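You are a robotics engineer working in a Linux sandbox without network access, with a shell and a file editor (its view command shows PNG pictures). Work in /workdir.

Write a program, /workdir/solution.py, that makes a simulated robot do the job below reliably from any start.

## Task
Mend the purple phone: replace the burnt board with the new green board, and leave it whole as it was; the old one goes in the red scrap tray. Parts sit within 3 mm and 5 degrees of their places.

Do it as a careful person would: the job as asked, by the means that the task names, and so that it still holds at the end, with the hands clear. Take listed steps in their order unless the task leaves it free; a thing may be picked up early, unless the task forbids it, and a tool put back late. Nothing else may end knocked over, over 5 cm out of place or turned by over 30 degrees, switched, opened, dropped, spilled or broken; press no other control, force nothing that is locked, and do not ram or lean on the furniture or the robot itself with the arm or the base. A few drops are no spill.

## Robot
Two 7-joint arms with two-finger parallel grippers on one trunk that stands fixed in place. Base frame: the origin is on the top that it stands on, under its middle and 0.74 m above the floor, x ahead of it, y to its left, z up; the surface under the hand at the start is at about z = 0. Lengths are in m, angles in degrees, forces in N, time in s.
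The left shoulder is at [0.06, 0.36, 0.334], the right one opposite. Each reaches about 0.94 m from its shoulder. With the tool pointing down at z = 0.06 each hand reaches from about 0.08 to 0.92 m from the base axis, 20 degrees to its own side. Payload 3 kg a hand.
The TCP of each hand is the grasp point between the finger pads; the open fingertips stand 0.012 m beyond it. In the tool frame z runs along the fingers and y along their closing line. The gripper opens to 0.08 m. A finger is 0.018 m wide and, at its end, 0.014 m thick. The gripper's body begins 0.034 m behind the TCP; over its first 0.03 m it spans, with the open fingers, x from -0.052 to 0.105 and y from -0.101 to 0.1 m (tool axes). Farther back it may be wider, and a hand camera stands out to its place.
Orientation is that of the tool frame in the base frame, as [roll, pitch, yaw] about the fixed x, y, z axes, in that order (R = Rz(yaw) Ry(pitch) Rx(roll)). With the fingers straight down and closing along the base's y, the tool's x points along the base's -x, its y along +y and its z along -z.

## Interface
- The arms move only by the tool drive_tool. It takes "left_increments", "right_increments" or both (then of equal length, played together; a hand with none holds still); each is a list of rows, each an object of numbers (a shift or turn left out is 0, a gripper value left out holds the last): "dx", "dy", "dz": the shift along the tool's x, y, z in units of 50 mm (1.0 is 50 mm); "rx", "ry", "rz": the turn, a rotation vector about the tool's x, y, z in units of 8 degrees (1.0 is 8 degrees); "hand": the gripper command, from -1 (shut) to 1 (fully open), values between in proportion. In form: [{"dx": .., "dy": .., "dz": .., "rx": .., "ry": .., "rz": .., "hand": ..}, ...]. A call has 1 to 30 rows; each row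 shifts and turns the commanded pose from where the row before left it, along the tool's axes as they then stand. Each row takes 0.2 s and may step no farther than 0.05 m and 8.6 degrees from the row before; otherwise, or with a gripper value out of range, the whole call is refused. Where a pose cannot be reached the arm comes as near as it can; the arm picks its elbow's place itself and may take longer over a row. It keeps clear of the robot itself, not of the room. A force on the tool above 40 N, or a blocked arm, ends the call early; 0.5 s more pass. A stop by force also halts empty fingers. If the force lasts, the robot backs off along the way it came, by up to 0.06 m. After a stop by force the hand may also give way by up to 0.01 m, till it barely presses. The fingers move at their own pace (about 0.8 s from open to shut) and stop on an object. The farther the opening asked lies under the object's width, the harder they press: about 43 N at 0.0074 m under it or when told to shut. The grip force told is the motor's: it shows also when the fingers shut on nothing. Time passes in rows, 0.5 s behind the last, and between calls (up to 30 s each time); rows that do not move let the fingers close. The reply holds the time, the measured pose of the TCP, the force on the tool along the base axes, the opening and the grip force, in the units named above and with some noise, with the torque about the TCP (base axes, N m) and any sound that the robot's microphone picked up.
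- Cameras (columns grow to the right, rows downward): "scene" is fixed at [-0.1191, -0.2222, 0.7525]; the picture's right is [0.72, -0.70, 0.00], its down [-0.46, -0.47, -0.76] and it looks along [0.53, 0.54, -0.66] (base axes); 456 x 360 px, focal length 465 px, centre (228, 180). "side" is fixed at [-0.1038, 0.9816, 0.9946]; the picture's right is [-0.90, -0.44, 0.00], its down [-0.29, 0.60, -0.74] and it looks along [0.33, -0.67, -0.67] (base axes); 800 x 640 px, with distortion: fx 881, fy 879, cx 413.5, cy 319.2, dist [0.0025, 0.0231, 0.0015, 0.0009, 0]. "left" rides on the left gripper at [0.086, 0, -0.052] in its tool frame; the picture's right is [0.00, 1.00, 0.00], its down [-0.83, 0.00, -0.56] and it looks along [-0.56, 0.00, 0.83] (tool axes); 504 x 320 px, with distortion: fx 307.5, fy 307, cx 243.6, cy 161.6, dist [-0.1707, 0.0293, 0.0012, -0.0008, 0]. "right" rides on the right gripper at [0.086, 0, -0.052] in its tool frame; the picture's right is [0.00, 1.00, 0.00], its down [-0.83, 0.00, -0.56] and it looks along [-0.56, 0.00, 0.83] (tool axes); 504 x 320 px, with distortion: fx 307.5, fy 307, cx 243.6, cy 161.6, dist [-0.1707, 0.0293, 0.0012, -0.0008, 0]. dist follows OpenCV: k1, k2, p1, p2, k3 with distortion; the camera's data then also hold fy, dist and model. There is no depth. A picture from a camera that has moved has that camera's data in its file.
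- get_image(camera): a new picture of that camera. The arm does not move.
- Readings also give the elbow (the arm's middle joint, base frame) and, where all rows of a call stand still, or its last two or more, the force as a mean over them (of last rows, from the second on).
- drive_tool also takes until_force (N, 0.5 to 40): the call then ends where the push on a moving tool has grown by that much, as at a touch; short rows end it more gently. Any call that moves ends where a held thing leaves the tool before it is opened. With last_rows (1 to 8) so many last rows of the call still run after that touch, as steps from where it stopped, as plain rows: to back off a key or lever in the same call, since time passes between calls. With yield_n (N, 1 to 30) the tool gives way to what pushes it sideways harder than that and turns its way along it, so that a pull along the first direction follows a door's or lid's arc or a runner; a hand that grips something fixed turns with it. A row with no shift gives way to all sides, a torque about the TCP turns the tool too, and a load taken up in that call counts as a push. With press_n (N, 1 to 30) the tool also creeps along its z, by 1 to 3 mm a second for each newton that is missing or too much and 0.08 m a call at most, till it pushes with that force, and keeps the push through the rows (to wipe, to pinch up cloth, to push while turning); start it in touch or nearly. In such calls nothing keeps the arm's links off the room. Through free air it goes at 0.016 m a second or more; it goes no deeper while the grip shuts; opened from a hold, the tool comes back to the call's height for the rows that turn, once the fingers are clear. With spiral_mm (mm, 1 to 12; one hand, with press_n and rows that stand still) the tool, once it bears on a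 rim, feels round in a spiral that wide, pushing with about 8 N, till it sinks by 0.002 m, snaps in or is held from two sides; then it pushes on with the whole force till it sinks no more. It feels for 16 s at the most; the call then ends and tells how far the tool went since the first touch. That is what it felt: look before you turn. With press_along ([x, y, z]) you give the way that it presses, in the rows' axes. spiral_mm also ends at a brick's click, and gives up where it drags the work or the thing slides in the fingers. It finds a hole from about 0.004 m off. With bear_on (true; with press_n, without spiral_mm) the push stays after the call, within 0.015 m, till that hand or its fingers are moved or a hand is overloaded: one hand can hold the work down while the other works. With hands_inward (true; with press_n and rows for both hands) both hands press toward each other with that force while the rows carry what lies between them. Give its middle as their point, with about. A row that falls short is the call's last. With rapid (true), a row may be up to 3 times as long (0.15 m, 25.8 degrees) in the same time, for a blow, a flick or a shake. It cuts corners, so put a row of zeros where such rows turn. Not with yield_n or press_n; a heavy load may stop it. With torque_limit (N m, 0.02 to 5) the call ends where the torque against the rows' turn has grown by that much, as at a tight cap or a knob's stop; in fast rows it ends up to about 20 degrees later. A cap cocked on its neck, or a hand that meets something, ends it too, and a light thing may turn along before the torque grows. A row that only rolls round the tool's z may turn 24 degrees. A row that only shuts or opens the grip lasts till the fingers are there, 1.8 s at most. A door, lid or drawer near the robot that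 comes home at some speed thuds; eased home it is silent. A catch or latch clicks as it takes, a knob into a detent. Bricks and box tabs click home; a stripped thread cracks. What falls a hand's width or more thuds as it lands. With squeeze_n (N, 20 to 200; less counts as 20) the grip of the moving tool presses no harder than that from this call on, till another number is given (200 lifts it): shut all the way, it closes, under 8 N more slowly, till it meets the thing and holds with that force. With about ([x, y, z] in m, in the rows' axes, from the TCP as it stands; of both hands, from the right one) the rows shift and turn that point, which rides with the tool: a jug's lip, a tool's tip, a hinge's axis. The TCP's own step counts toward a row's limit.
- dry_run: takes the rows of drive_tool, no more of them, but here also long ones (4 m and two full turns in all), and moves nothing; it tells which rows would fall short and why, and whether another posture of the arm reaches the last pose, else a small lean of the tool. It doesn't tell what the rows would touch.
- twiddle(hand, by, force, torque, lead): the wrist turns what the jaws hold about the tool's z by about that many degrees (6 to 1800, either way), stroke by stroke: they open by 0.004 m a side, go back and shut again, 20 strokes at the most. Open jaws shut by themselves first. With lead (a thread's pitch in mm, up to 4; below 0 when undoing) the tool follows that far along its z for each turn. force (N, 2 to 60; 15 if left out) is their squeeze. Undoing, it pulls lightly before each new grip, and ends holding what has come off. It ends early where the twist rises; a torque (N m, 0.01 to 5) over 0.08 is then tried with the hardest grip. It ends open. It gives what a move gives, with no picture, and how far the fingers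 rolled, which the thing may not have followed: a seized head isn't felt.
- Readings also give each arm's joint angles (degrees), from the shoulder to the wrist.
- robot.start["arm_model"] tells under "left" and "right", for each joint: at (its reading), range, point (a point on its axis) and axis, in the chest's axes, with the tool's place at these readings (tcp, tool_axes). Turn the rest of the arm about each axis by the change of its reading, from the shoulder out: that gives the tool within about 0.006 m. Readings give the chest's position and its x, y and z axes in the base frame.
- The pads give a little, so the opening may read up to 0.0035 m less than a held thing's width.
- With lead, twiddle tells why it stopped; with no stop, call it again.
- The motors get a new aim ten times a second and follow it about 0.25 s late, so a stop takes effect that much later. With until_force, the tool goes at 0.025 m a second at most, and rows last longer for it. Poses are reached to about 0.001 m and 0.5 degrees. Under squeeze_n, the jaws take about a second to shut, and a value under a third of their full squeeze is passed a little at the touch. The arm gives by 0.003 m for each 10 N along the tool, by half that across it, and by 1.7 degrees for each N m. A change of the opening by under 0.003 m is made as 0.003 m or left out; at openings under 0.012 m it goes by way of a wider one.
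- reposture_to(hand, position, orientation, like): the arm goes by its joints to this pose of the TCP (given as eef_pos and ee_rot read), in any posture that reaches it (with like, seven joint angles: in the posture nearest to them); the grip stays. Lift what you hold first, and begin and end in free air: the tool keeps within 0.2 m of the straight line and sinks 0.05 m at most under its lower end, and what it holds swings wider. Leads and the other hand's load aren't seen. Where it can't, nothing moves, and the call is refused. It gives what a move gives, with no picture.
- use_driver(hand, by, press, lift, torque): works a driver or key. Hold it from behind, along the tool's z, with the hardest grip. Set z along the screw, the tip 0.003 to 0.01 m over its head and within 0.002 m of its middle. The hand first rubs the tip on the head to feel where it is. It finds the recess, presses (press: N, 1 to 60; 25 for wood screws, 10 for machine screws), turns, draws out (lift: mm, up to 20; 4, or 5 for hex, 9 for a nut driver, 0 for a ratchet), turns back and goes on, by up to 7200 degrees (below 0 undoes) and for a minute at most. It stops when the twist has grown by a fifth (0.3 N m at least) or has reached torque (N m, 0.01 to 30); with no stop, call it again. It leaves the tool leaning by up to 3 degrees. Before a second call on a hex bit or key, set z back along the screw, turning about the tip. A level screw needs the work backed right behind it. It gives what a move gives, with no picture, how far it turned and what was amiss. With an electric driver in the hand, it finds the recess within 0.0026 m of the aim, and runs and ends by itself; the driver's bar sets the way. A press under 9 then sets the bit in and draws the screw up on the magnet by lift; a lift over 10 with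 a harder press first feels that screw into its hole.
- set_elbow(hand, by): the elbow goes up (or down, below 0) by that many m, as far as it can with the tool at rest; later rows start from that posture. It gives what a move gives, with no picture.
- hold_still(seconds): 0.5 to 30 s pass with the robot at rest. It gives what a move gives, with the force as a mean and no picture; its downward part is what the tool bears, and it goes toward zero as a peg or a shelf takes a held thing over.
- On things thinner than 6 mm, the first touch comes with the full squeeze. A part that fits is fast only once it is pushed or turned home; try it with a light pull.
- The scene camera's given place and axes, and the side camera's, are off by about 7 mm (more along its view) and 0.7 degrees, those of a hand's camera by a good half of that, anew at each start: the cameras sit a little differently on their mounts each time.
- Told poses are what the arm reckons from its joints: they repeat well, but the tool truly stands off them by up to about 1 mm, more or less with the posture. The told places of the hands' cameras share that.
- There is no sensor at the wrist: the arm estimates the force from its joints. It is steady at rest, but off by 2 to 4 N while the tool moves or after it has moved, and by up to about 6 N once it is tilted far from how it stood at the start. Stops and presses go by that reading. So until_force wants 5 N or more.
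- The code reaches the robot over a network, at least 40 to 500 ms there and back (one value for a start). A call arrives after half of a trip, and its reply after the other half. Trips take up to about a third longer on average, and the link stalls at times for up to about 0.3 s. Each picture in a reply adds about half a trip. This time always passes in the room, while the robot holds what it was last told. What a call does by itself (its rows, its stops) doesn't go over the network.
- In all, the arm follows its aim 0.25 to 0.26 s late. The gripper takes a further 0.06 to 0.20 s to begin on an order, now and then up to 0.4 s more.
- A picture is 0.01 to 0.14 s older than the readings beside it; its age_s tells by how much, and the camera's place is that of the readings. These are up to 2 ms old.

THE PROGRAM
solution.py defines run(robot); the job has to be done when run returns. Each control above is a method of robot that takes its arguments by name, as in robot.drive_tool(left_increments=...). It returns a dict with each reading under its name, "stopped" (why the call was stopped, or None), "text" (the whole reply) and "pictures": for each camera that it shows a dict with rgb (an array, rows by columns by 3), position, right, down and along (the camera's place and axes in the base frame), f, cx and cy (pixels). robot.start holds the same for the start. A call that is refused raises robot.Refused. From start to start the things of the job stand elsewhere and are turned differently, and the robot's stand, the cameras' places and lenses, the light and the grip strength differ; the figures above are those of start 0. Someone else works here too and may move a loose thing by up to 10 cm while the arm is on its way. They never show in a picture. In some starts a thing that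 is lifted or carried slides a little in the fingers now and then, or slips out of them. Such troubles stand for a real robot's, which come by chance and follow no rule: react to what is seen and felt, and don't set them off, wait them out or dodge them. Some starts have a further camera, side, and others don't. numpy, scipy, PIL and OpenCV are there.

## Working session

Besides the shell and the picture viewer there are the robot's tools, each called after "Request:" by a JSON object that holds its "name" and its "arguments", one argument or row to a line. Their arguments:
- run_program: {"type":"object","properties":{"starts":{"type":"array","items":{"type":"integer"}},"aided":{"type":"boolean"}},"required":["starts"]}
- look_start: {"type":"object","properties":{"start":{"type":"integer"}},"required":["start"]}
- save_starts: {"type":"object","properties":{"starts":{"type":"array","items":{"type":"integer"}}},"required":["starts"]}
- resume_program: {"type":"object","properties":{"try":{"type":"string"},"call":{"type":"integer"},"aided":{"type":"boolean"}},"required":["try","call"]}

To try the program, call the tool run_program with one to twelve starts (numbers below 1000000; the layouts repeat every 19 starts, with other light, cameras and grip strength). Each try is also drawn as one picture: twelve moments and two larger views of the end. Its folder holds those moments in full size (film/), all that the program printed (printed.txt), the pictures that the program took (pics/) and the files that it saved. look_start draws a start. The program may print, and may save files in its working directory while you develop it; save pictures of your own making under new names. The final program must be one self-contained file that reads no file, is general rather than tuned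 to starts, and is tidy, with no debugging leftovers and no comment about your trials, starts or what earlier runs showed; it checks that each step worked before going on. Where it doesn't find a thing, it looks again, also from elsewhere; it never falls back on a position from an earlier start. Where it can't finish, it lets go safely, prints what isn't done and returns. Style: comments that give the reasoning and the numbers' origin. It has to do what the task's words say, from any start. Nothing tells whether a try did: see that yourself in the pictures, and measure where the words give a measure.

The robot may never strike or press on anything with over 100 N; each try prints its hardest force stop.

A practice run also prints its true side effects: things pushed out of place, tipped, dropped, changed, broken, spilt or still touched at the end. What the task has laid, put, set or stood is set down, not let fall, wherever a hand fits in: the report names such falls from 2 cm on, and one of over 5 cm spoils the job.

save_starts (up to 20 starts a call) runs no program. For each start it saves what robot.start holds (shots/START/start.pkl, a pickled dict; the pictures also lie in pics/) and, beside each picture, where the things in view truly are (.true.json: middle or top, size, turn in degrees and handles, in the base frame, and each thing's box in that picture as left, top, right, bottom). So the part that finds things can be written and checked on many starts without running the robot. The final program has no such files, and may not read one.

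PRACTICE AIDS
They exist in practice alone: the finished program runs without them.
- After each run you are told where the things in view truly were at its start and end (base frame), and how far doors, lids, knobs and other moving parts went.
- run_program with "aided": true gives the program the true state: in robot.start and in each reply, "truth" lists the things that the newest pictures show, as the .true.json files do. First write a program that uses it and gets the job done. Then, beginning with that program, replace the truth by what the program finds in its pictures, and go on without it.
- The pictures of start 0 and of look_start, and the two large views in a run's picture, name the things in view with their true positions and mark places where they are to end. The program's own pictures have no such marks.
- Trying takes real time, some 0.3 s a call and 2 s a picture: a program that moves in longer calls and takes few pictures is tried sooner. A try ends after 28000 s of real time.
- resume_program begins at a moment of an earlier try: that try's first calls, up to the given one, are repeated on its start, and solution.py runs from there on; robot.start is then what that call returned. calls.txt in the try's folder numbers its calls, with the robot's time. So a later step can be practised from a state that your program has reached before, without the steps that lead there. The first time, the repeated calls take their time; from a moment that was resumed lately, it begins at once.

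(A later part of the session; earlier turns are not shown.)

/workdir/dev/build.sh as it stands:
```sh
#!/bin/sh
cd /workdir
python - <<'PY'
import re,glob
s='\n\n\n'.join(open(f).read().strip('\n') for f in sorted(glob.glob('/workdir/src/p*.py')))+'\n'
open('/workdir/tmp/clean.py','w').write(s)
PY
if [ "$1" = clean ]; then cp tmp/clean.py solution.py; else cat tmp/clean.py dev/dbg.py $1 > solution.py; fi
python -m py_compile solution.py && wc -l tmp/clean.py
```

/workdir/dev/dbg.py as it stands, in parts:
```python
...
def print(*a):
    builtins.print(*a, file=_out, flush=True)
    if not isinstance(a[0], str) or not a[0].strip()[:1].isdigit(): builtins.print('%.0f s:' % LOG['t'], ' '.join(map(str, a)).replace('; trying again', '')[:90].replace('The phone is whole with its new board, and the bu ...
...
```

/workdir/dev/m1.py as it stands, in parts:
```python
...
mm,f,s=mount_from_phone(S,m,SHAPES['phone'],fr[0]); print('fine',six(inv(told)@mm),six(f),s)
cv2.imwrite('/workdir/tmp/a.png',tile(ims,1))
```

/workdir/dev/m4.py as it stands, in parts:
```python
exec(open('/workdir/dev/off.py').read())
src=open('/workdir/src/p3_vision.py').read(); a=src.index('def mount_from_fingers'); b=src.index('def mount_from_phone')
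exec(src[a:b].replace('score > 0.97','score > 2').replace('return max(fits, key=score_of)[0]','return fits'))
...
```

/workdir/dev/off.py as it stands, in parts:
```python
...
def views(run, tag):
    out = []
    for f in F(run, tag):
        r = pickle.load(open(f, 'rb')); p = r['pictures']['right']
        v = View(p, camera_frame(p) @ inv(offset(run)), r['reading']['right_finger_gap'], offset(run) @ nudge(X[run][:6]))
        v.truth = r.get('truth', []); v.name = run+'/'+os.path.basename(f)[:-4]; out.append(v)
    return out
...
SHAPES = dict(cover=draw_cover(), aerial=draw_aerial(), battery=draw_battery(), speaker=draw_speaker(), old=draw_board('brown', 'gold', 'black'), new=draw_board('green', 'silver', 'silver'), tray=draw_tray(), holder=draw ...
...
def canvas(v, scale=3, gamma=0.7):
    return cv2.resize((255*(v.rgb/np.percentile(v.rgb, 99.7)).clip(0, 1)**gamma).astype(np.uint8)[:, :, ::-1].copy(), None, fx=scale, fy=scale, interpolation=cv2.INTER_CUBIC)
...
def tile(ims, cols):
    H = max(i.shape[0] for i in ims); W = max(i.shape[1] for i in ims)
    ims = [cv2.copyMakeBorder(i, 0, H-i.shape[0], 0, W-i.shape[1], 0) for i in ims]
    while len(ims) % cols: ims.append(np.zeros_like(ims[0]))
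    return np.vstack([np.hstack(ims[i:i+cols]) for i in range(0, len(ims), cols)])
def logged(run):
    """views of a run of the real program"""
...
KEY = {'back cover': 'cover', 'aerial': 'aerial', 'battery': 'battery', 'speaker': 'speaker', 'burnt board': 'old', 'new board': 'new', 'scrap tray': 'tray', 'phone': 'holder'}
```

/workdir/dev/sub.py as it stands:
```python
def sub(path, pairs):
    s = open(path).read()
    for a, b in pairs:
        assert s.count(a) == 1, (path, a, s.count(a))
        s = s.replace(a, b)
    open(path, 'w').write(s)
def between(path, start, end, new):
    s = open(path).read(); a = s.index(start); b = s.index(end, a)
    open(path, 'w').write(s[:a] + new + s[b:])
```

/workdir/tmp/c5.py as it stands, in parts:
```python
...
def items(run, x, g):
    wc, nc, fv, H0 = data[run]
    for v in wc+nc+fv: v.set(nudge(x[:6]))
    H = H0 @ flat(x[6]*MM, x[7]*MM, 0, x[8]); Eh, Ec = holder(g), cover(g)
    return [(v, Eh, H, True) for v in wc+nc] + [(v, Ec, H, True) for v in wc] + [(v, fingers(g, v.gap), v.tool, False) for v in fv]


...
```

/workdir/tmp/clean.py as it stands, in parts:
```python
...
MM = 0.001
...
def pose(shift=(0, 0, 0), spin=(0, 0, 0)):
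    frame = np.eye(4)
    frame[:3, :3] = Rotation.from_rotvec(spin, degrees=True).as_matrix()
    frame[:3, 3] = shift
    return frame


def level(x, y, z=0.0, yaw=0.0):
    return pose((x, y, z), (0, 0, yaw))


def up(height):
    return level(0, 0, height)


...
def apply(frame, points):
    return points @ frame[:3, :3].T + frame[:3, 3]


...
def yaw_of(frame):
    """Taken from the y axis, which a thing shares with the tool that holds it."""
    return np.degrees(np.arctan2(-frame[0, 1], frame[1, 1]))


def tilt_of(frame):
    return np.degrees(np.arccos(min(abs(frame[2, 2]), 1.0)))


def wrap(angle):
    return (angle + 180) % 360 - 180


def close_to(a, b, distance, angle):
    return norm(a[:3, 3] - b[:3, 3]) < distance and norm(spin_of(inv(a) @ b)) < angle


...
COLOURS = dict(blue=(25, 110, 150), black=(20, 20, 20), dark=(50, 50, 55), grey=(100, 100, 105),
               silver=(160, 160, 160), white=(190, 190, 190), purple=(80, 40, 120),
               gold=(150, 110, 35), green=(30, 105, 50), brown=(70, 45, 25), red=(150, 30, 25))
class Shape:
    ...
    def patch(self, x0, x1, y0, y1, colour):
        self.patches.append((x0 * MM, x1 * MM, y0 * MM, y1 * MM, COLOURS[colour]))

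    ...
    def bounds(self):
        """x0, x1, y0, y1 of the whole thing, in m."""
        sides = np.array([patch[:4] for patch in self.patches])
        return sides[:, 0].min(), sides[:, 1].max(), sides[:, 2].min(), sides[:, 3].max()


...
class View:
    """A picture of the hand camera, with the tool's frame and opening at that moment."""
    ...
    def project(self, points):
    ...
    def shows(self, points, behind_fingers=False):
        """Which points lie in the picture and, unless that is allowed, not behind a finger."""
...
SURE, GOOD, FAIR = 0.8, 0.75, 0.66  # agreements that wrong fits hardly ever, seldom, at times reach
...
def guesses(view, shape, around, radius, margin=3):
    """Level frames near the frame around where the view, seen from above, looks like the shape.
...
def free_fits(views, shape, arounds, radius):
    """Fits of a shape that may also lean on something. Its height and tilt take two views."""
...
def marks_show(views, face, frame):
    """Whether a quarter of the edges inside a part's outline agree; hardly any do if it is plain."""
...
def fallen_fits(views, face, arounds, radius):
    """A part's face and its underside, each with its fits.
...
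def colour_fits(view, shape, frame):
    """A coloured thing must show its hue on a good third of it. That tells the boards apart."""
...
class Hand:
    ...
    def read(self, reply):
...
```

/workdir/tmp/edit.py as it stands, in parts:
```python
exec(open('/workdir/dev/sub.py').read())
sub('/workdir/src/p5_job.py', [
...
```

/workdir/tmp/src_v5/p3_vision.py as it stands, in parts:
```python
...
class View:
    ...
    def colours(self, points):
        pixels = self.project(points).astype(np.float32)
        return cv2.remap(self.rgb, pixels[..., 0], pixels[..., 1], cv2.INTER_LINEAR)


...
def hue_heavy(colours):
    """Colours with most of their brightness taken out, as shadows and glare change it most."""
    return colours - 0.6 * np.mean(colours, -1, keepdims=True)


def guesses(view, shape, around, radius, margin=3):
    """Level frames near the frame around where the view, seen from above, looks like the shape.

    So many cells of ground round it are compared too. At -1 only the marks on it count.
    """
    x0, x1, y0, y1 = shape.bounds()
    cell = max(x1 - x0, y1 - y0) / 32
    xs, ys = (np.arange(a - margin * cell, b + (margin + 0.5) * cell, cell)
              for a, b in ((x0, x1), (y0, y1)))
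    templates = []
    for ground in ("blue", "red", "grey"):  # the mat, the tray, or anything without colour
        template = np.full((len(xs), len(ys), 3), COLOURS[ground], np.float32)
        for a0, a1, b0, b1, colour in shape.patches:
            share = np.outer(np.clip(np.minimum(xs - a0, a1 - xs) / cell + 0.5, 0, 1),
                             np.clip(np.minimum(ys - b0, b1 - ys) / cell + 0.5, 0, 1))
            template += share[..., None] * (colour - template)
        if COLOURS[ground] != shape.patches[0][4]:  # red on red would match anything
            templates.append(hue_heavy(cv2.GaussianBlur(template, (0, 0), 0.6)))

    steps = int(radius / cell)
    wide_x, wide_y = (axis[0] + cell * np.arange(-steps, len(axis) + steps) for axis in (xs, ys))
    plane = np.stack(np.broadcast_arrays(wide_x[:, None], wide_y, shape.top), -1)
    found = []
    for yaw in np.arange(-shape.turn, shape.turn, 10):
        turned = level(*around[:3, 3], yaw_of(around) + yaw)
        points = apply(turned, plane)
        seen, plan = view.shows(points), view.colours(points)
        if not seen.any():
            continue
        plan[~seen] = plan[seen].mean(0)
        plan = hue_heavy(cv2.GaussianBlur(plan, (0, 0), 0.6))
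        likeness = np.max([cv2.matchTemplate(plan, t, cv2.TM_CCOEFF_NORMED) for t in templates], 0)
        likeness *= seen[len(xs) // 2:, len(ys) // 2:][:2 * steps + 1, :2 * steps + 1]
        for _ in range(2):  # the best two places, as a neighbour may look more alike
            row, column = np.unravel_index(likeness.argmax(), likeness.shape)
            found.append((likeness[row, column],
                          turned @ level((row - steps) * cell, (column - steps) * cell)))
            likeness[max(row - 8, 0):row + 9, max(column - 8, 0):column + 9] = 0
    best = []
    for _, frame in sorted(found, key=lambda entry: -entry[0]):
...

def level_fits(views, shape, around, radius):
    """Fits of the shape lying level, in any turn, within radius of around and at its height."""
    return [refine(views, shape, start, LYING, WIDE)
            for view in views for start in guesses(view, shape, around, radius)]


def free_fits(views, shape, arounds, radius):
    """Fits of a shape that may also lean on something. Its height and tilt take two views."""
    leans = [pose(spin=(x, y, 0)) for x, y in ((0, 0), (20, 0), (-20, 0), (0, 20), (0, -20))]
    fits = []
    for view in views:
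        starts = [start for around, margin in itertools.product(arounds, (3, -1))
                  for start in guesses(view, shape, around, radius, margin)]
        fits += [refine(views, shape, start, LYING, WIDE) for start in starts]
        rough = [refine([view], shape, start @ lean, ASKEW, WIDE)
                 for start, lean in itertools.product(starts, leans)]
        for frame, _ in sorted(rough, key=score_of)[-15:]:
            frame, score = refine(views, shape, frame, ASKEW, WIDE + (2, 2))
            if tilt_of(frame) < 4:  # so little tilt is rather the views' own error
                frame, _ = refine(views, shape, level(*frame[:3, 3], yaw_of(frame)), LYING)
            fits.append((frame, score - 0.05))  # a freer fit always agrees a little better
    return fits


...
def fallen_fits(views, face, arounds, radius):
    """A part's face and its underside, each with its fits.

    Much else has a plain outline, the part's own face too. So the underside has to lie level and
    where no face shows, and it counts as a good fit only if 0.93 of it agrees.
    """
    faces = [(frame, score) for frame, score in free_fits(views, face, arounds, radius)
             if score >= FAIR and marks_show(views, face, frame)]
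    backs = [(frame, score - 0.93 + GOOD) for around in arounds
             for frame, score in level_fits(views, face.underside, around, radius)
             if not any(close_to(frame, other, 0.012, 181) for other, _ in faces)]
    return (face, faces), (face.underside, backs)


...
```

```bash
cd /workdir; cat > dev/raw.py <<'EOF'
# raw.py scale cols half run:n,n@x,y,z -> crops round a point (mm)
exec(open('/workdir/dev/off.py').read())
scale=float(sys.argv[1]); half=int(sys.argv[3]); ims=[]
for a in sys.argv[4:]:
    a,p=a.split('@'); run,ns=a.split(':'); V=logged(run); p=np.array(eval(p))*MM
    for n in ns.split(','):
        v=V[int(n)]; im=canvas(v,scale); u,w=(v.project(p)*scale).astype(int); h=int(half*scale)
        im=cv2.copyMakeBorder(im,h,h,h,h,0)[max(w,0):max(w,0)+2*h,max(u,0):max(u,0)+2*h].copy()
        cv2.putText(im,'%s #%s'%(run,n),(5,18),0,0.6,(0,255,255),2); ims.append(im)
cv2.imwrite('/workdir/tmp/a.png',tile(ims,int(sys.argv[2])))
EOF
python dev/raw.py 2.6 4 70 055_start421:51,52,53,54@293,119,12 055_start429:58,59,60,61@345,139,19 055_start434:79,80,83,84@299,-15,10
```

```text
(no output)
```

View /workdir/tmp/a.png

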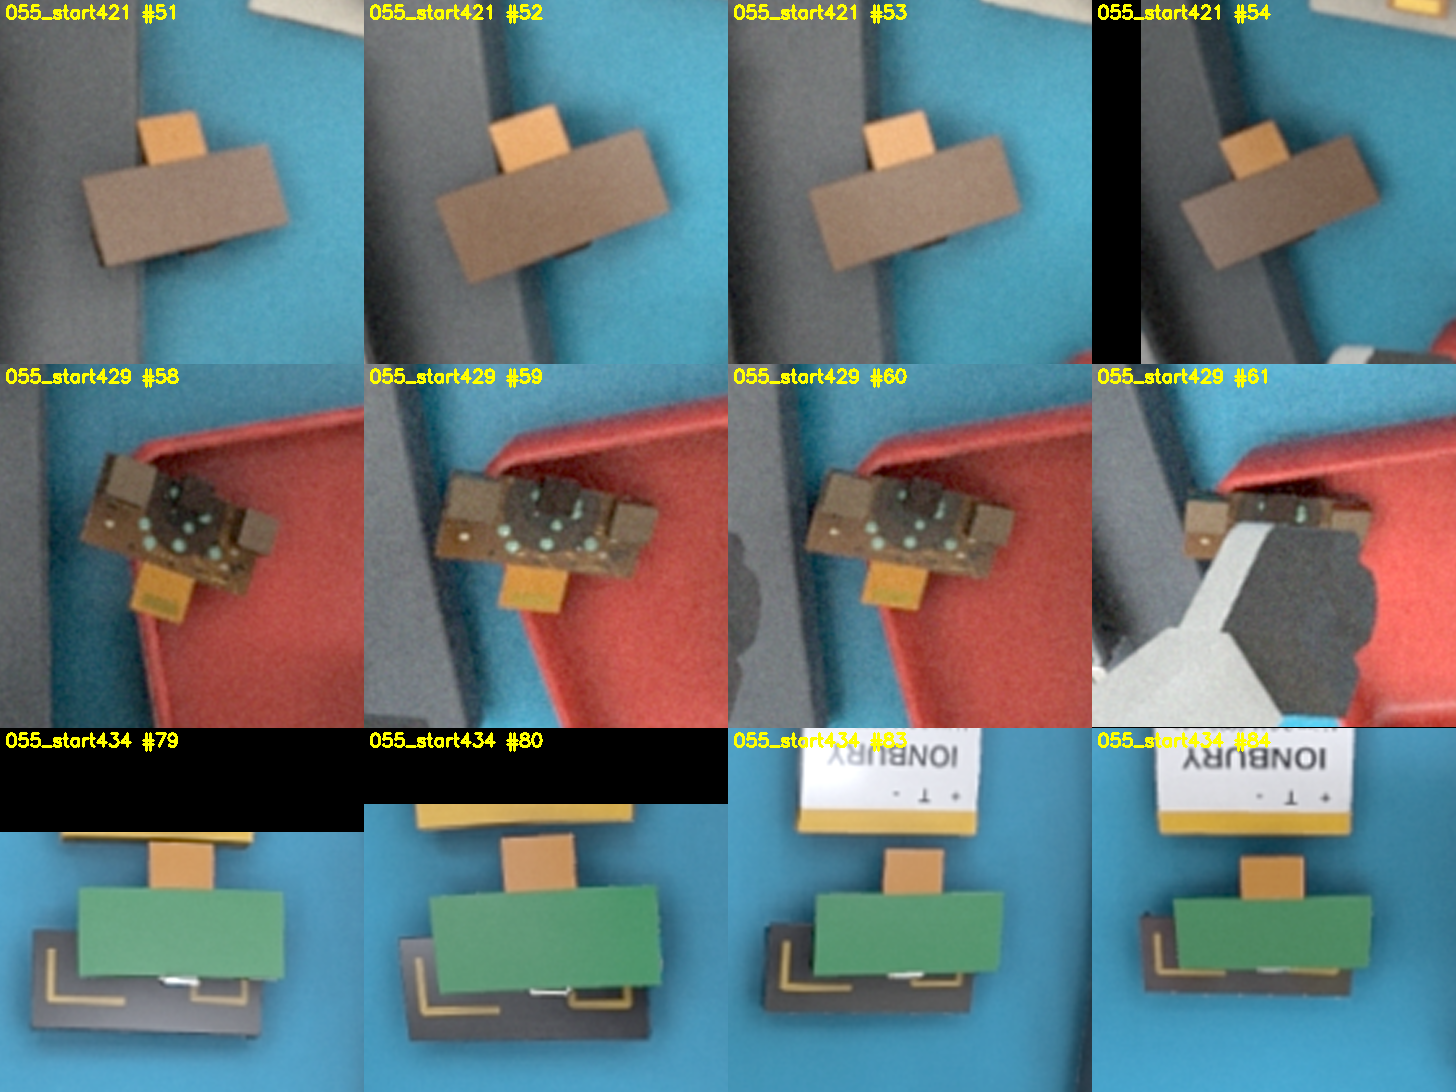

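```bash
cd /workdir; cat > dev/bench.py <<'EOF'
"""collects the view pairs of hunts in which the part truly is in view"""
exec(open('/workdir/dev/off.py').read())
TRUE = {'back cover': 'purple', 'aerial': 'aerial', 'battery': 'silver battery', 'speaker': 'speaker', 'burnt board': 'burnt', 'new board': 'new green'}
cases=[]
for f in sorted(glob.glob('/workdir/runs/0[2-9]*/views.pkl')):
    run=f.split('/')[-2]
    if int(run[:3])<30: continue
    recs=pickle.load(open(f,'rb'))
    files = sorted(glob.glob('/workdir/runs/%s/pics/*_right.png' % run), key=lambda f: int(os.path.basename(f).split('_')[0]))[1:]
    if len(files)!=len(recs): continue
    for i,r in enumerate(recs[:-1]):
        if 'hunt' not in r['who'] or 'hunt' not in recs[i+1]['who']: continue
        names=[x[0] for x in r['fits'] if x[0] in TRUE]
        if not names: continue
        name=names[-1]
        tr=[t for rr in recs[i:i+2] for t in rr['truth'] if TRUE[name] in t['name']]
        hold=[x[2] for rr in recs[:i+1] for x in rr['fits'] if x[0]=='phone' and x[3]]
        cases.append(dict(run=run,n=r['n'],name=name,recs=[{k:rr[k] for k in ('lens','tool','gap','mount')} for rr in recs[i:i+2]],files=files[i:i+2],truth=tr[0] if tr else None,both=len(tr)==2,mat=hold[-1][2,3]))
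pickle.dump(cases,open('/workdir/tmp/cases.pkl','wb'))
import collections
print(len(cases), collections.Counter((c['name'],None if not c['truth'] else ('up' if c['truth']['tilt']<5 else 'lean' if c['truth']['tilt']<60 else 'side' if c['truth']['tilt']<120 else 'downlean' if c['truth']['tilt']<175 else 'down')) for c in cases))
EOF
python dev/bench.py; cat > dev/b1.py <<'EOF'
exec(open('/workdir/dev/off.py').read())
cases=pickle.load(open('/workdir/tmp/cases.pkl','rb'))
def load(c): return [View(dict(r['lens'], rgb=cv2.imread(f)[:, :, ::-1]), r['tool'], r['gap'], r['mount']) for r,f in zip(c['recs'],c['files'])]
def place(c,V):
    t=V[1].tool; lean=tilt_of(t)-10
    return level(t[0,3]+0.01-lean*0.003,t[1,3]-0.035,c['mat'])
if __name__=='__main__':
  for run,n in (('055_start429',58),('055_start429',60),('053_start419',37),('055_start421',51),('055_start434',83)):
    c=[c for c in cases if c['run']==run and c['n']==n][0]; V=load(c); face=SHAPES[KEY[c['name']]]
    sh=face if c['truth']['tilt']<90 else face.underside
    ar=[up(z)@place(c,V) for z in (0,0.0135,0.034)]; C=np.array(c['truth']['centre'])
    print(run,n,C*1000,c['truth']['yaw']+90,c['truth']['tilt'])
    g=[s for v in V for a in ar for m in (3,-1) for s in guesses(v,sh,a,0.11,m)]
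    print('  near guesses',[(np.round(s[:3,3]/MM).tolist(),round(yaw_of(s))) for s in g if norm(s[:2,3]-C[:2])<0.02][:8])
    for fr,s in sorted(free_fits(V,sh,ar,0.11),key=score_of)[-3:]: print('  %.2f'%s,fr[:3,3]/MM,round(yaw_of(fr)),round(tilt_of(fr)),colour_fits(V[0],sh,fr), sh is face and marks_show(V,face,fr))
EOF
python dev/b1.py
```

```text
539 Counter({('speaker', 'down'): 103, ('speaker', 'downlean'): 62, ('burnt board', 'lean'): 55, ('battery', 'up'): 45, ('speaker', None): 40, ('back cover', None): 36, ('new board', 'down'): 34, ('new board', 'up'): 18, ('back cover', 'lean'): 17, ('burnt board', 'down'): 17, ('speaker', 'up'): 16, ('burnt board', 'downlean'): 15, ('back cover', 'up'): 13, ('battery', 'down'): 13, ('aerial', 'lean'): 10, ('battery', 'lean'): 10, ('speaker', 'side'): 10, ('new board', 'lean'): 6, ('aerial', 'up'): 6, ('speaker', 'lean'): 4, ('aerial', 'down'): 3, ('back cover', 'down'): 3, ('burnt board', None): 2, ('battery', None): 1})
055_start429 58 [345. 139.  19.] -23.0 28
  near guesses [([344.0, 150.0, -0.0], 60), ([340.0, 147.0, 13.0], 60), ([341.0, 143.0, -0.0], 20), ([348.0, 146.0, -0.0], 50), ([339.0, 148.0, 13.0], 60), ([330.0, 153.0, 34.0], 60)]
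  0.43 [426.79 209.29   4.71] 14 32 False True
  0.43 [405.84  36.67  33.78] -179 0 False False
  0.46 [418.91 212.96   1.77] 88 23 False True
055_start429 60 [345. 139.  19.] -23.0 28
  near guesses [([348.0, 148.0, -0.0], 50), ([339.0, 148.0, 13.0], 60), ([354.0, 154.0, 34.0], -120)]
  0.37 [197.69 167.43  -0.08] 0 0 False False
  0.37 [221.83 312.55  19.17] -179 64 False True
  0.39 [344.66 223.79  18.62] -80 52 False True
053_start419 37 [274.  89.  28.] 2.0 27
  near guesses [([274.0, 87.0, -1.0], 30), ([273.0, 81.0, 13.0], 30), ([283.0, 86.0, -1.0], 10)]
  0.46 [278.02  86.72   6.02] 1 28 True True
  0.47 [278.    86.72   6.05] 1 28 True True
  0.48 [377.9  140.81  -0.34] 92 15 False True
055_start421 51 [293. 119.  12.] 14.0 155
  near guesses [([300.0, 119.0, 0.0], -170), ([297.0, 118.0, 0.0], 110), ([297.0, 112.0, 0.0], 160), ([302.0, 118.0, 14.0], -170), ([297.0, 117.0, 14.0], 100), ([304.0, 119.0, 34.0], -170), ([298.0, 113.0, 34.0], 90), ([301.0, 120.0, 0.0], -160)]
  0.95 [300.6  119.34   9.07] -166 24 True False
  0.95 [300.6  119.34   9.06] -166 24 True False
  0.95 [300.6  119.33   9.06] -166 24 True False
055_start434 83 [299. -15.  10.] 1.0 180
  near guesses [([309.0, -14.0, -0.0], -180), ([308.0, -14.0, -0.0], -180), ([308.0, -18.0, 13.0], -180), ([303.0, -34.0, 13.0], -40), ([305.0, -18.0, 13.0], -180), ([305.0, -28.0, 34.0], -180), ([302.0, -24.0, 34.0], -170), ([311.0, -15.0, -0.0], -180)]
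  0.92 [306.48 -15.63   6.41] -179 0 True False
  0.92 [306.48 -15.63   6.41] -179 0 True False
  0.92 [306.48 -15.63   6.41] -179 0 True False
```

```bash
cd /workdir; cat > dev/b2.py <<'EOF'
# b2.py variantfile [filter] : success and false accepts of fallen_fits on logged hunts
exec(open('/workdir/dev/b1.py').read().split("if __name__")[0])
import collections, multiprocessing
cv2.setNumThreads(1)
if sys.argv[1]!='-': exec(open(sys.argv[1]).read())
def kind(t): return 'up' if t['tilt']<5 else 'lean' if t['tilt']<60 else 'side' if t['tilt']<120 else 'downlean' if t['tilt']<175 else 'down'
pos=[];neg=[];cnt=collections.Counter()
for c in cases:
    V=load(c); t=c['truth']
    vis=t and all(v.shows(np.array(t['centre'])+np.array([[0,0,0],[.008,0,0],[-.008,0,0],[0,.015,0],[0,-.015,0]])).all() for v in V) and np.abs(place(c,V)[:2,3]-t['centre'][:2]).max()<0.1
    if vis:
        k=(c['run'],c['name'],tuple(t['centre'])); cnt[k]+=1; kk=(c['name'],kind(t))
        if cnt[k]<=2 and kind(t)!='side' and cnt[kk]<(4 if kind(t) in('up','down') and t['centre'][2]<0.006 else 12): pos.append(c); cnt[kk]+=1
    elif not t or not any(v.shows(np.array(t['centre']),True) for v in V):
        cnt['n',c['name']]+=1
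        if cnt['n',c['name']]%3==1 and cnt['n',c['name']]<30: neg.append(c)
def one(c):
    V=load(c); face=SHAPES[KEY[c['name']]]; t0=time.process_time()
    sides=fallen_fits(V,face,[up(z)@place(c,V) for z in (0,0.0135,0.034)],0.11)
    best=(0,None,None)
    for sh,fits in sides:
        for fr,s in fits:
            if s>best[0] and s>=FAIR and colour_fits(V[0],sh,fr) and fr[0,3]<0.47 and fr[2,3]<0.05 and not (c['name']=='burnt board' and colour_fits(V[0],SHAPES['new'],fr)): best=(s,fr,sh)
    s,fr,sh=best; t=c['truth']; ok=None
    if fr is not None:
        x0,x1,_,_=sh.bounds(); mid=apply(fr,np.array([(x0+x1)/2,0,sh.blocks[0][4]/2]))
        ok=bool(t) and norm(mid-t['centre'])<0.005 and (sh is face)==(t['tilt']<90) and abs(tilt_of(fr)-min(t['tilt'],180-t['tilt']))<8
    return s,ok,time.process_time()-t0,(None if fr is None else (np.round(fr[:3,3]/MM).tolist(),round(tilt_of(fr)),'F' if sh is face else 'U'))
flt=sys.argv[2] if len(sys.argv)>2 else ''
pos=[c for c in pos if flt in c['name']]; neg=[c for c in neg if flt in c['name']]
with multiprocessing.Pool(2) as p: R=p.map(one,pos+neg,1)
tab=collections.defaultdict(str)
for c,(s,ok,t,d) in zip(pos+neg,R):
    isneg=any(c is x for x in neg)
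    tab[c['name'],'absent' if isneg else kind(c['truth'])]+= '.' if ok is None else ('G' if s>=GOOD else 'g') if ok else ('X' if s>=GOOD else 'x')
    if ok is False or (ok is None and not isneg and '-v' in sys.argv): print('  ',c['run'],c['n'],c['name'],'%.2f'%s,d,c['truth'] and (c['truth']['centre'],c['truth']['tilt']))
for n in sorted({k[0] for k in tab}): print(n,{k[1]:v for k,v in sorted(tab.items()) if k[0]==n})
print('found',sum(r[1] is True for r in R),'of',len(pos),'false',sum(r[1] is False for r in R),'time %.1f'%np.mean([r[2] for r in R]))
EOF
export OMP_NUM_THREADS=1; time python dev/b2.py -
```

```text
Still running in the background as job /tmp/bash_jobs.1000/508ac90afc6e (pid 12532).
```

```bash
cat /tmp/bash_jobs.1000/508ac90afc6e/stdout /tmp/bash_jobs.1000/508ac90afc6e/stderr; python -c "import cv2; print(cv2.__version__)"
```

```text
   034_start171 101 speaker 0.78 ([198.0, 56.0, -1.0], 0, 'U') None
   034_start171 107 speaker 0.72 ([250.0, 104.0, 33.0], 0, 'U') None
   048_start10 18 back cover 0.78 ([384.0, -167.0, -0.0], 0, 'U') None
   048_start10 38 back cover 0.73 ([384.0, -166.0, -0.0], 0, 'U') None
   048_start10 58 back cover 0.68 ([384.0, -166.0, -0.0], 0, 'U') None
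   048_start10 64 back cover 0.71 ([376.0, -167.0, -0.0], 0, 'U') None
   048_start7 12 back cover 0.73 ([384.0, -167.0, -0.0], 0, 'U') None
   050_start16 28 battery 0.81 ([384.0, -18.0, -0.0], 0, 'U') None
aerial {'down': 'gGG', 'lean': 'GGGGGGGGGG', 'up': 'GGGG'}
back cover {'absent': 'X..x..xx.x', 'down': 'gGG', 'lean': 'GGGGGGGGGGGG', 'up': 'GGGG'}
battery {'absent': 'X', 'down': 'GGGG', 'lean': 'GGGGGGGGGG', 'up': 'GGGGGGGGGGGG'}
burnt board {'absent': '..........', 'down': 'GGGG', 'downlean': '..', 'lean': 'ggG.gG..gg'}
new board {'absent': '....', 'down': 'GGGG..', 'lean': 'GG.GGG', 'up': '.GGGG'}
speaker {'absent': 'Xx........', 'down': 'GGGG', 'downlean': '..', 'lean': 'GGGG', 'up': 'GGGGGG'}
found 0 of 111 false 8 time 14.2

real	17m45.128s
user	34m44.863s
sys	0m3.567s
4.12.0
```

```bash
cd /workdir; cat > dev/b3.py <<'EOF'
exec(open('/workdir/dev/b2.py').read().split("def one(c)")[0].replace("if sys.argv[1]!='-': exec(open(sys.argv[1]).read())",""))
src=open('/workdir/src/p3_vision.py').read(); G=src[src.index('def guesses'):src.index('def level_fits')]
def hit(c,margins,sh):
    V=load(c); t=c['truth']; C=np.array(t['centre']); out=0
    for v in V:
        ok=False
        for z in (0,0.0135,0.034):
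            for m in margins:
                for s in guesses(v,sh,up(z)@place(c,V),0.11,m):
                    mid=apply(s,np.array([0.007,0,0.003]))
                    ok|= norm(v.project(mid)-v.project(C))<10 and abs(wrap(yaw_of(s)-t['yaw']-90))<18
        out+=ok
    return str(out)
B=[c for c in pos if 'board' in c['name'] and kind(c['truth']) in ('lean',) or c['name']=='new board' and kind(c['truth'])=='up']
def test(tag,margins):
    def f(c): return hit(c,margins,SHAPES[KEY[c['name']]])
    print(tag,' '.join(''.join(f(c) for c in B if c['name']==n) for n in ('burnt board','new board')),flush=True)
if sys.argv[1]=='a':
    test('now 3',(3,)); test('now -1',(-1,)); test('now 1',(1,))
    SHAPES['old'].patch(-7,7.5,-10,10,'dark'); SHAPES['old'].patch(-8.5, -1.3, -4.2, 4.2,'black')
    test('dark 3',(3,)); test('dark -1',(-1,)); test('dark 1',(1,))
else:
    # ground = the mean-free "anything": only cells of the thing count
    exec(G.replace("templates = []","templates = []; mask=np.zeros((len(xs),len(ys)),np.uint8)").replace("            template += share","            mask|=share>0.7\n            template += share").replace("cv2.TM_CCOEFF_NORMED)","cv2.TM_CCOEFF_NORMED,mask=mask)").replace("for t in templates], 0)","for t in templates[:1]], 0); likeness=np.nan_to_num(likeness,posinf=0,neginf=0)"))
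    test('mask',(0,))
    SHAPES['old'].patch(-7,7.5,-10,10,'dark'); SHAPES['old'].patch(-8.5, -1.3, -4.2, 4.2,'black')
    test('mask dark',(0,))
EOF
export OMP_NUM_THREADS=1; time (python dev/b3.py a & python dev/b3.py b; wait)
```

```text
now 3 1122220022 22222221222
mask 2222222222 22222022222
now -1 1120020011 22202020221
mask dark 2222222222 22222022222
now 1 1121120021 22222022222
dark 3 2222220022 22222221222
dark -1 1220010001 22202020221
dark 1 2220120022 22222022222
real	7m32.163s
user	10m22.335s
sys	0m2.449s
```

```bash
cd /workdir; cat > tmp/e.py <<'EOF'
exec(open('/workdir/dev/sub.py').read())
between('src/p3_vision.py','def guesses','def level_fits','''def templates_of(shape, xs, ys):
    """The shape painted on that grid over each likely ground, and the cells that it covers."""
    cell = xs[1] - xs[0]
    grounds = [COLOURS[ground] for ground in ("blue", "red", "grey")  # mat, tray, anything else
               if COLOURS[ground] != shape.patches[0][4]]  # red on red would match anything
    templates = np.tile(np.float32(grounds)[:, None, None], (1, len(xs), len(ys), 1))
    covered = np.zeros((len(xs), len(ys)), np.uint8)
    for x0, x1, y0, y1, colour in shape.patches:
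        share = np.outer(np.clip(np.minimum(xs - x0, x1 - xs) / cell + 0.5, 0, 1),
                         np.clip(np.minimum(ys - y0, y1 - ys) / cell + 0.5, 0, 1))
        templates += share[..., None] * (colour - templates)
        covered |= share > 0.7
    return [hue_heavy(cv2.GaussianBlur(template, (0, 0), 0.6)) for template in templates], covered


def guesses(view, shape, around, radius, alone=False):
    """Level frames near the frame around where the view, seen from above, looks like the shape.

    Three cells of ground round it are compared too, or the shape alone, for it may lie across
    several things.
    """
    x0, x1, y0, y1 = shape.bounds()
    cell = max(x1 - x0, y1 - y0) / 32
    xs, ys = (np.arange(a - 3 * cell, b + 3.5 * cell, cell) for a, b in ((x0, x1), (y0, y1)))
    templates, covered = templates_of(shape, xs, ys)
    templates, mask = (templates[:1], covered) if alone else (templates, None)
    steps = int(radius / cell)
    wide_x, wide_y = (axis[0] + cell * np.arange(-steps, len(axis) + steps) for axis in (xs, ys))
    plane = np.stack(np.broadcast_arrays(wide_x[:, None], wide_y, shape.top), -1)
    found = []
    for yaw in np.arange(-shape.turn, shape.turn, 10):
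        turned = level(*around[:3, 3], yaw_of(around) + yaw)
        points = apply(turned, plane)
        seen, plan = view.shows(points), view.colours(points)
        if not seen.any():
            continue
        plan[~seen] = plan[seen].mean(0)
        plan = hue_heavy(cv2.GaussianBlur(plan, (0, 0), 0.6))
        likeness = np.max([cv2.matchTemplate(plan, template, cv2.TM_CCOEFF_NORMED, mask=mask)
                           for template in templates], 0)
        likeness[~(likeness <= 1)] = 0  # with a mask, it is undefined on plain ground
        likeness *= seen[len(xs) // 2:, len(ys) // 2:][:2 * steps + 1, :2 * steps + 1]
        for _ in range(2):  # the best two places, as a neighbour may look more alike
            row, column = np.unravel_index(likeness.argmax(), likeness.shape)
            found.append((likeness[row, column],
                          turned @ level((row - steps) * cell, (column - steps) * cell)))
            likeness[max(row - 8, 0):row + 9, max(column - 8, 0):column + 9] = 0
    best = []
    for _, frame in sorted(found, key=lambda entry: -entry[0]):
        if len(best) < 8 and not any(close_to(frame, other, 8 * cell, 25) for other in best):
            best.append(frame)
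    return best


''')
sub('src/p3_vision.py',[
("""        likeness[~(likeness <= 1)] = 0  # with""","""        likeness[~(np.abs(likeness) <= 1)] = 0  # with"""),
("""        starts = [start for around, margin in itertools.product(arounds, (3, -1))
                  for start in guesses(view, shape, around, radius, margin)]
""","""        starts = [start for around, alone in itertools.product(arounds, (False, True))
                  for start in guesses(view, shape, around, radius, alone)]
"""),
("""        for frame, _ in sorted(rough, key=score_of)[-15:]:
            frame, score""","""        best = sorted(rough, key=score_of)[-15:]
        for (frame, _), farther in itertools.product(best, (0, -0.06, 0.06)):  # 10 mm on its ray
            frame = pose(farther * (frame - view.camera)[:3, 3]) @ frame
            frame, score"""),
("""    Much else has a plain outline, the part's own face too. So the underside has to lie level and
    where no face shows, and it counts as a good fit only if 0.93 of it agrees.
""","""    Much else has a plain outline, the part's own face too. So the underside has to lie where no
    face shows, and it counts as a good fit only if 0.93 of it agrees.
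"""),
("""    backs = [(frame, score - 0.93 + GOOD) for around in arounds
             for frame, score in level_fits(views, face.underside, around, radius)
""","""    backs = [(frame, score - 0.93 + GOOD)
             for frame, score in free_fits(views, face.underside, arounds, radius)
"""),
])
EOF
python tmp/e.py; sed -i 's/sum(r\[1\] is True for r in R)/sum(bool(r[1]) for r in R)/; s/ok=bool(t) and norm/ok=bool(bool(t) and norm/; s/180-t\[.tilt.\]))<8$/180-t["tilt"]))<8)/' dev/b2.py
sed -i "s/^flt=.*/flt=sys.argv[2].split(',')/; s/if flt in c\['name'\]/if any(f in c['name'] for f in flt)/g" dev/b2.py
export OMP_NUM_THREADS=1; time python dev/b2.py - board,speaker -v
```

```text
Still running in the background as job /tmp/bash_jobs.1000/500fbab5a3a0 (pid 12859).
```

```bash
cat /tmp/bash_jobs.1000/500fbab5a3a0/stdout /tmp/bash_jobs.1000/500fbab5a3a0/stderr
```

```text
   031_start154 38 new board 0.00 None ([0.242, -0.045, 0.003], 0)
   034_start182 52 burnt board 0.00 None ([0.286, 0.09, 0.025], 35)
   034_start171 101 speaker 0.80 ([198.0, 56.0, -1.0], 0, 'U') None
   034_start171 107 speaker 0.76 ([384.0, 204.0, 10.0], 75, 'U') None
   034_start171 113 speaker 0.66 ([375.0, 196.0, 15.0], 82, 'U') None
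   034_start171 119 speaker 0.68 ([447.0, -109.0, 47.0], 41, 'U') None
   034_start173 90 speaker 0.68 ([381.0, 244.0, 20.0], 49, 'U') ([0.285, 0.066, 0.01], 161)
   034_start173 98 speaker 0.66 ([390.0, 244.0, 19.0], 48, 'U') ([0.285, 0.066, 0.01], 161)
   034_start173 106 speaker 0.67 ([394.0, 149.0, 24.0], 15, 'U') ([0.285, 0.066, 0.01], 161)
   034_start173 112 speaker 0.70 ([394.0, 149.0, 24.0], 15, 'U') ([0.285, 0.066, 0.01], 161)
   034_start173 120 speaker 0.66 ([381.0, 226.0, 39.0], 48, 'U') ([0.285, 0.066, 0.01], 161)
   034_start173 128 speaker 0.67 ([383.0, 233.0, 32.0], 48, 'U') ([0.285, 0.066, 0.01], 161)
burnt board {'absent': '..........', 'down': 'GGGG', 'downlean': 'GG', 'lean': 'ggG.gGGGgg'}
new board {'absent': '....', 'down': 'GGGGGg', 'lean': 'GGGGGG', 'up': '.GGGG'}
speaker {'absent': 'XXxxxxxxxx', 'down': 'GGGG', 'downlean': 'GG', 'lean': 'GGGG', 'up': 'GGGGGG'}
found 47 of 49 false 10 time 30.2

real	19m0.054s
user	36m46.237s
sys	0m4.705s
```

```bash
cd /workdir; cat > tmp/e.py <<'EOF'
exec(open('/workdir/dev/sub.py').read())
sub('src/p3_vision.py',[
("""face shows, and it counts as a good fit only if 0.93 of it agrees.
""","""face shows, and it counts as a good fit only if 0.93 of it agrees. With less than 0.9 it also
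    has to lie level, as a rim or wall fits it fairly at some slant.
"""),
("""             if not any(close_to(frame, other, 0.012, 181) for other, _ in faces)]
""","""             if tilt_of(frame) < (45 if score > 0.9 else 4)
             and not any(close_to(frame, other, 0.012, 181) for other, _ in faces)]
"""),
])
EOF
python tmp/e.py; sed -i "s/for run,n in ((.*/for run,n in eval(sys.argv[1]):/; s/for m in (3,-1)/for m in (False,True)/" dev/b1.py; python dev/b1.py "(('031_start154',38),('034_start182',52))"; python dev/raw.py 2.6 4 70 031_start154:38,39@242,-45,3 034_start182:52,53@286,90,25
```

```text
031_start154 38 [242. -45.   3.] 0.0 0
  near guesses [([235.0, -44.0, -0.0], 0), ([235.0, -44.0, -0.0], 0), ([233.0, -47.0, 13.0], 0), ([229.0, -51.0, 34.0], 0), ([259.0, -42.0, 34.0], -150), ([235.0, -44.0, -0.0], 0), ([236.0, -36.0, -0.0], -30), ([236.0, -53.0, -0.0], 30)]
  0.93 [234.8  -44.5   -0.18] 0 0 False True
  0.93 [234.8  -44.5   -0.18] 0 0 False True
  0.93 [234.8  -44.5   -0.18] 0 0 False True
034_start182 52 [286.  90.  25.] -75.0 35
  near guesses [([286.0, 100.0, 0.0], -80), ([304.0, 89.0, 0.0], 100), ([284.0, 101.0, 0.0], -80), ([285.0, 97.0, 14.0], -80), ([303.0, 87.0, 14.0], 100), ([285.0, 99.0, 14.0], -80), ([284.0, 93.0, 34.0], -80), ([293.0, 86.0, 0.0], -60)]
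  0.64 [283.86  94.17  19.22] -75 34 True True
  0.65 [283.85  94.28  19.35] -74 33 True True
  0.66 [283.85  94.28  19.36] -74 33 True True
```

View /workdir/tmp/a.png

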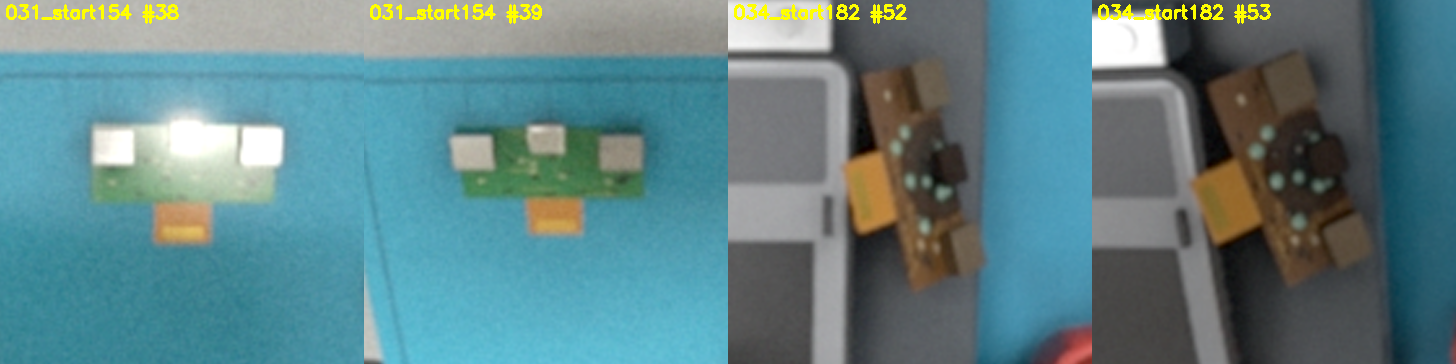

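```bash
cd /workdir; dev/build.sh dev/drop.py; cat dev/drop.py
```

```text
1557 tmp/clean.py

# dev: lets go of each part once per carry, at a random point of the way
import zlib
LAST = 99
STEPS = range(99)
DROP = dict(rng=None, done=set(), n=0)
_carry = Job.carry
def carry(self, frame):
    h, part = self.hand, self.held
    if DROP['rng'] is None: DROP['rng'] = np.random.default_rng(zlib.crc32(self.survey[0].rgb.tobytes()))
    key = (part.name, self.step_no); rng = DROP['rng']
    if key not in DROP['done'] and self.step_no in STEPS:
        DROP['done'].add(key)
        goal = self.raised(at_height(frame, self.mat() + CARRY) @ inv(self.hold), CARRY)
        d = norm((goal - h.aim)[:3, 3]); n = int(np.ceil(max(d/0.02, norm(spin_of(inv(h.aim) @ goal))/7)))
        if n < 25 and d > 0.05:
            far = rng.uniform(0.02, 0.13)
            far = far if rng.random() < 0.5 or self.step_no < 6 else d - far + 0.02
            k = int(np.clip(round(far/d*n), 1, n))
            rows = rows_between(h.aim, goal, 0.02)[:k + 1]
            rows[max(k - 1, 0)]['hand'] = min((h.gap + 0.02)/0.04 - 1, 1)
            h.held_gap = 0.0
            h.call('drive_tool', right_increments=rows); h.aim = h.tool
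            r = h.call('get_image', camera='scene')
            tr = [(t['centre'], t['yaw']+90, t['tilt']) for t in r['truth'] if TRUE[part.name] in t['name']]
            rel = [(np.round((np.array(c) - self.holder.frame[:3, 3])/MM).astype(int).tolist(), y, t) for c, y, t in tr]
            say('DROP', part.name, rel)
            raise Trouble('dropped %s' % rel)
    return _carry(self, frame)
Job.carry = carry
_shift = Job.shift
Job.step_no = 0
def shift(self, part, put):
    self.step_no += 1
    if self.step_no > LAST: raise Stuck('end of test')
    return _shift(self, part, put)
Job.shift = shift
```

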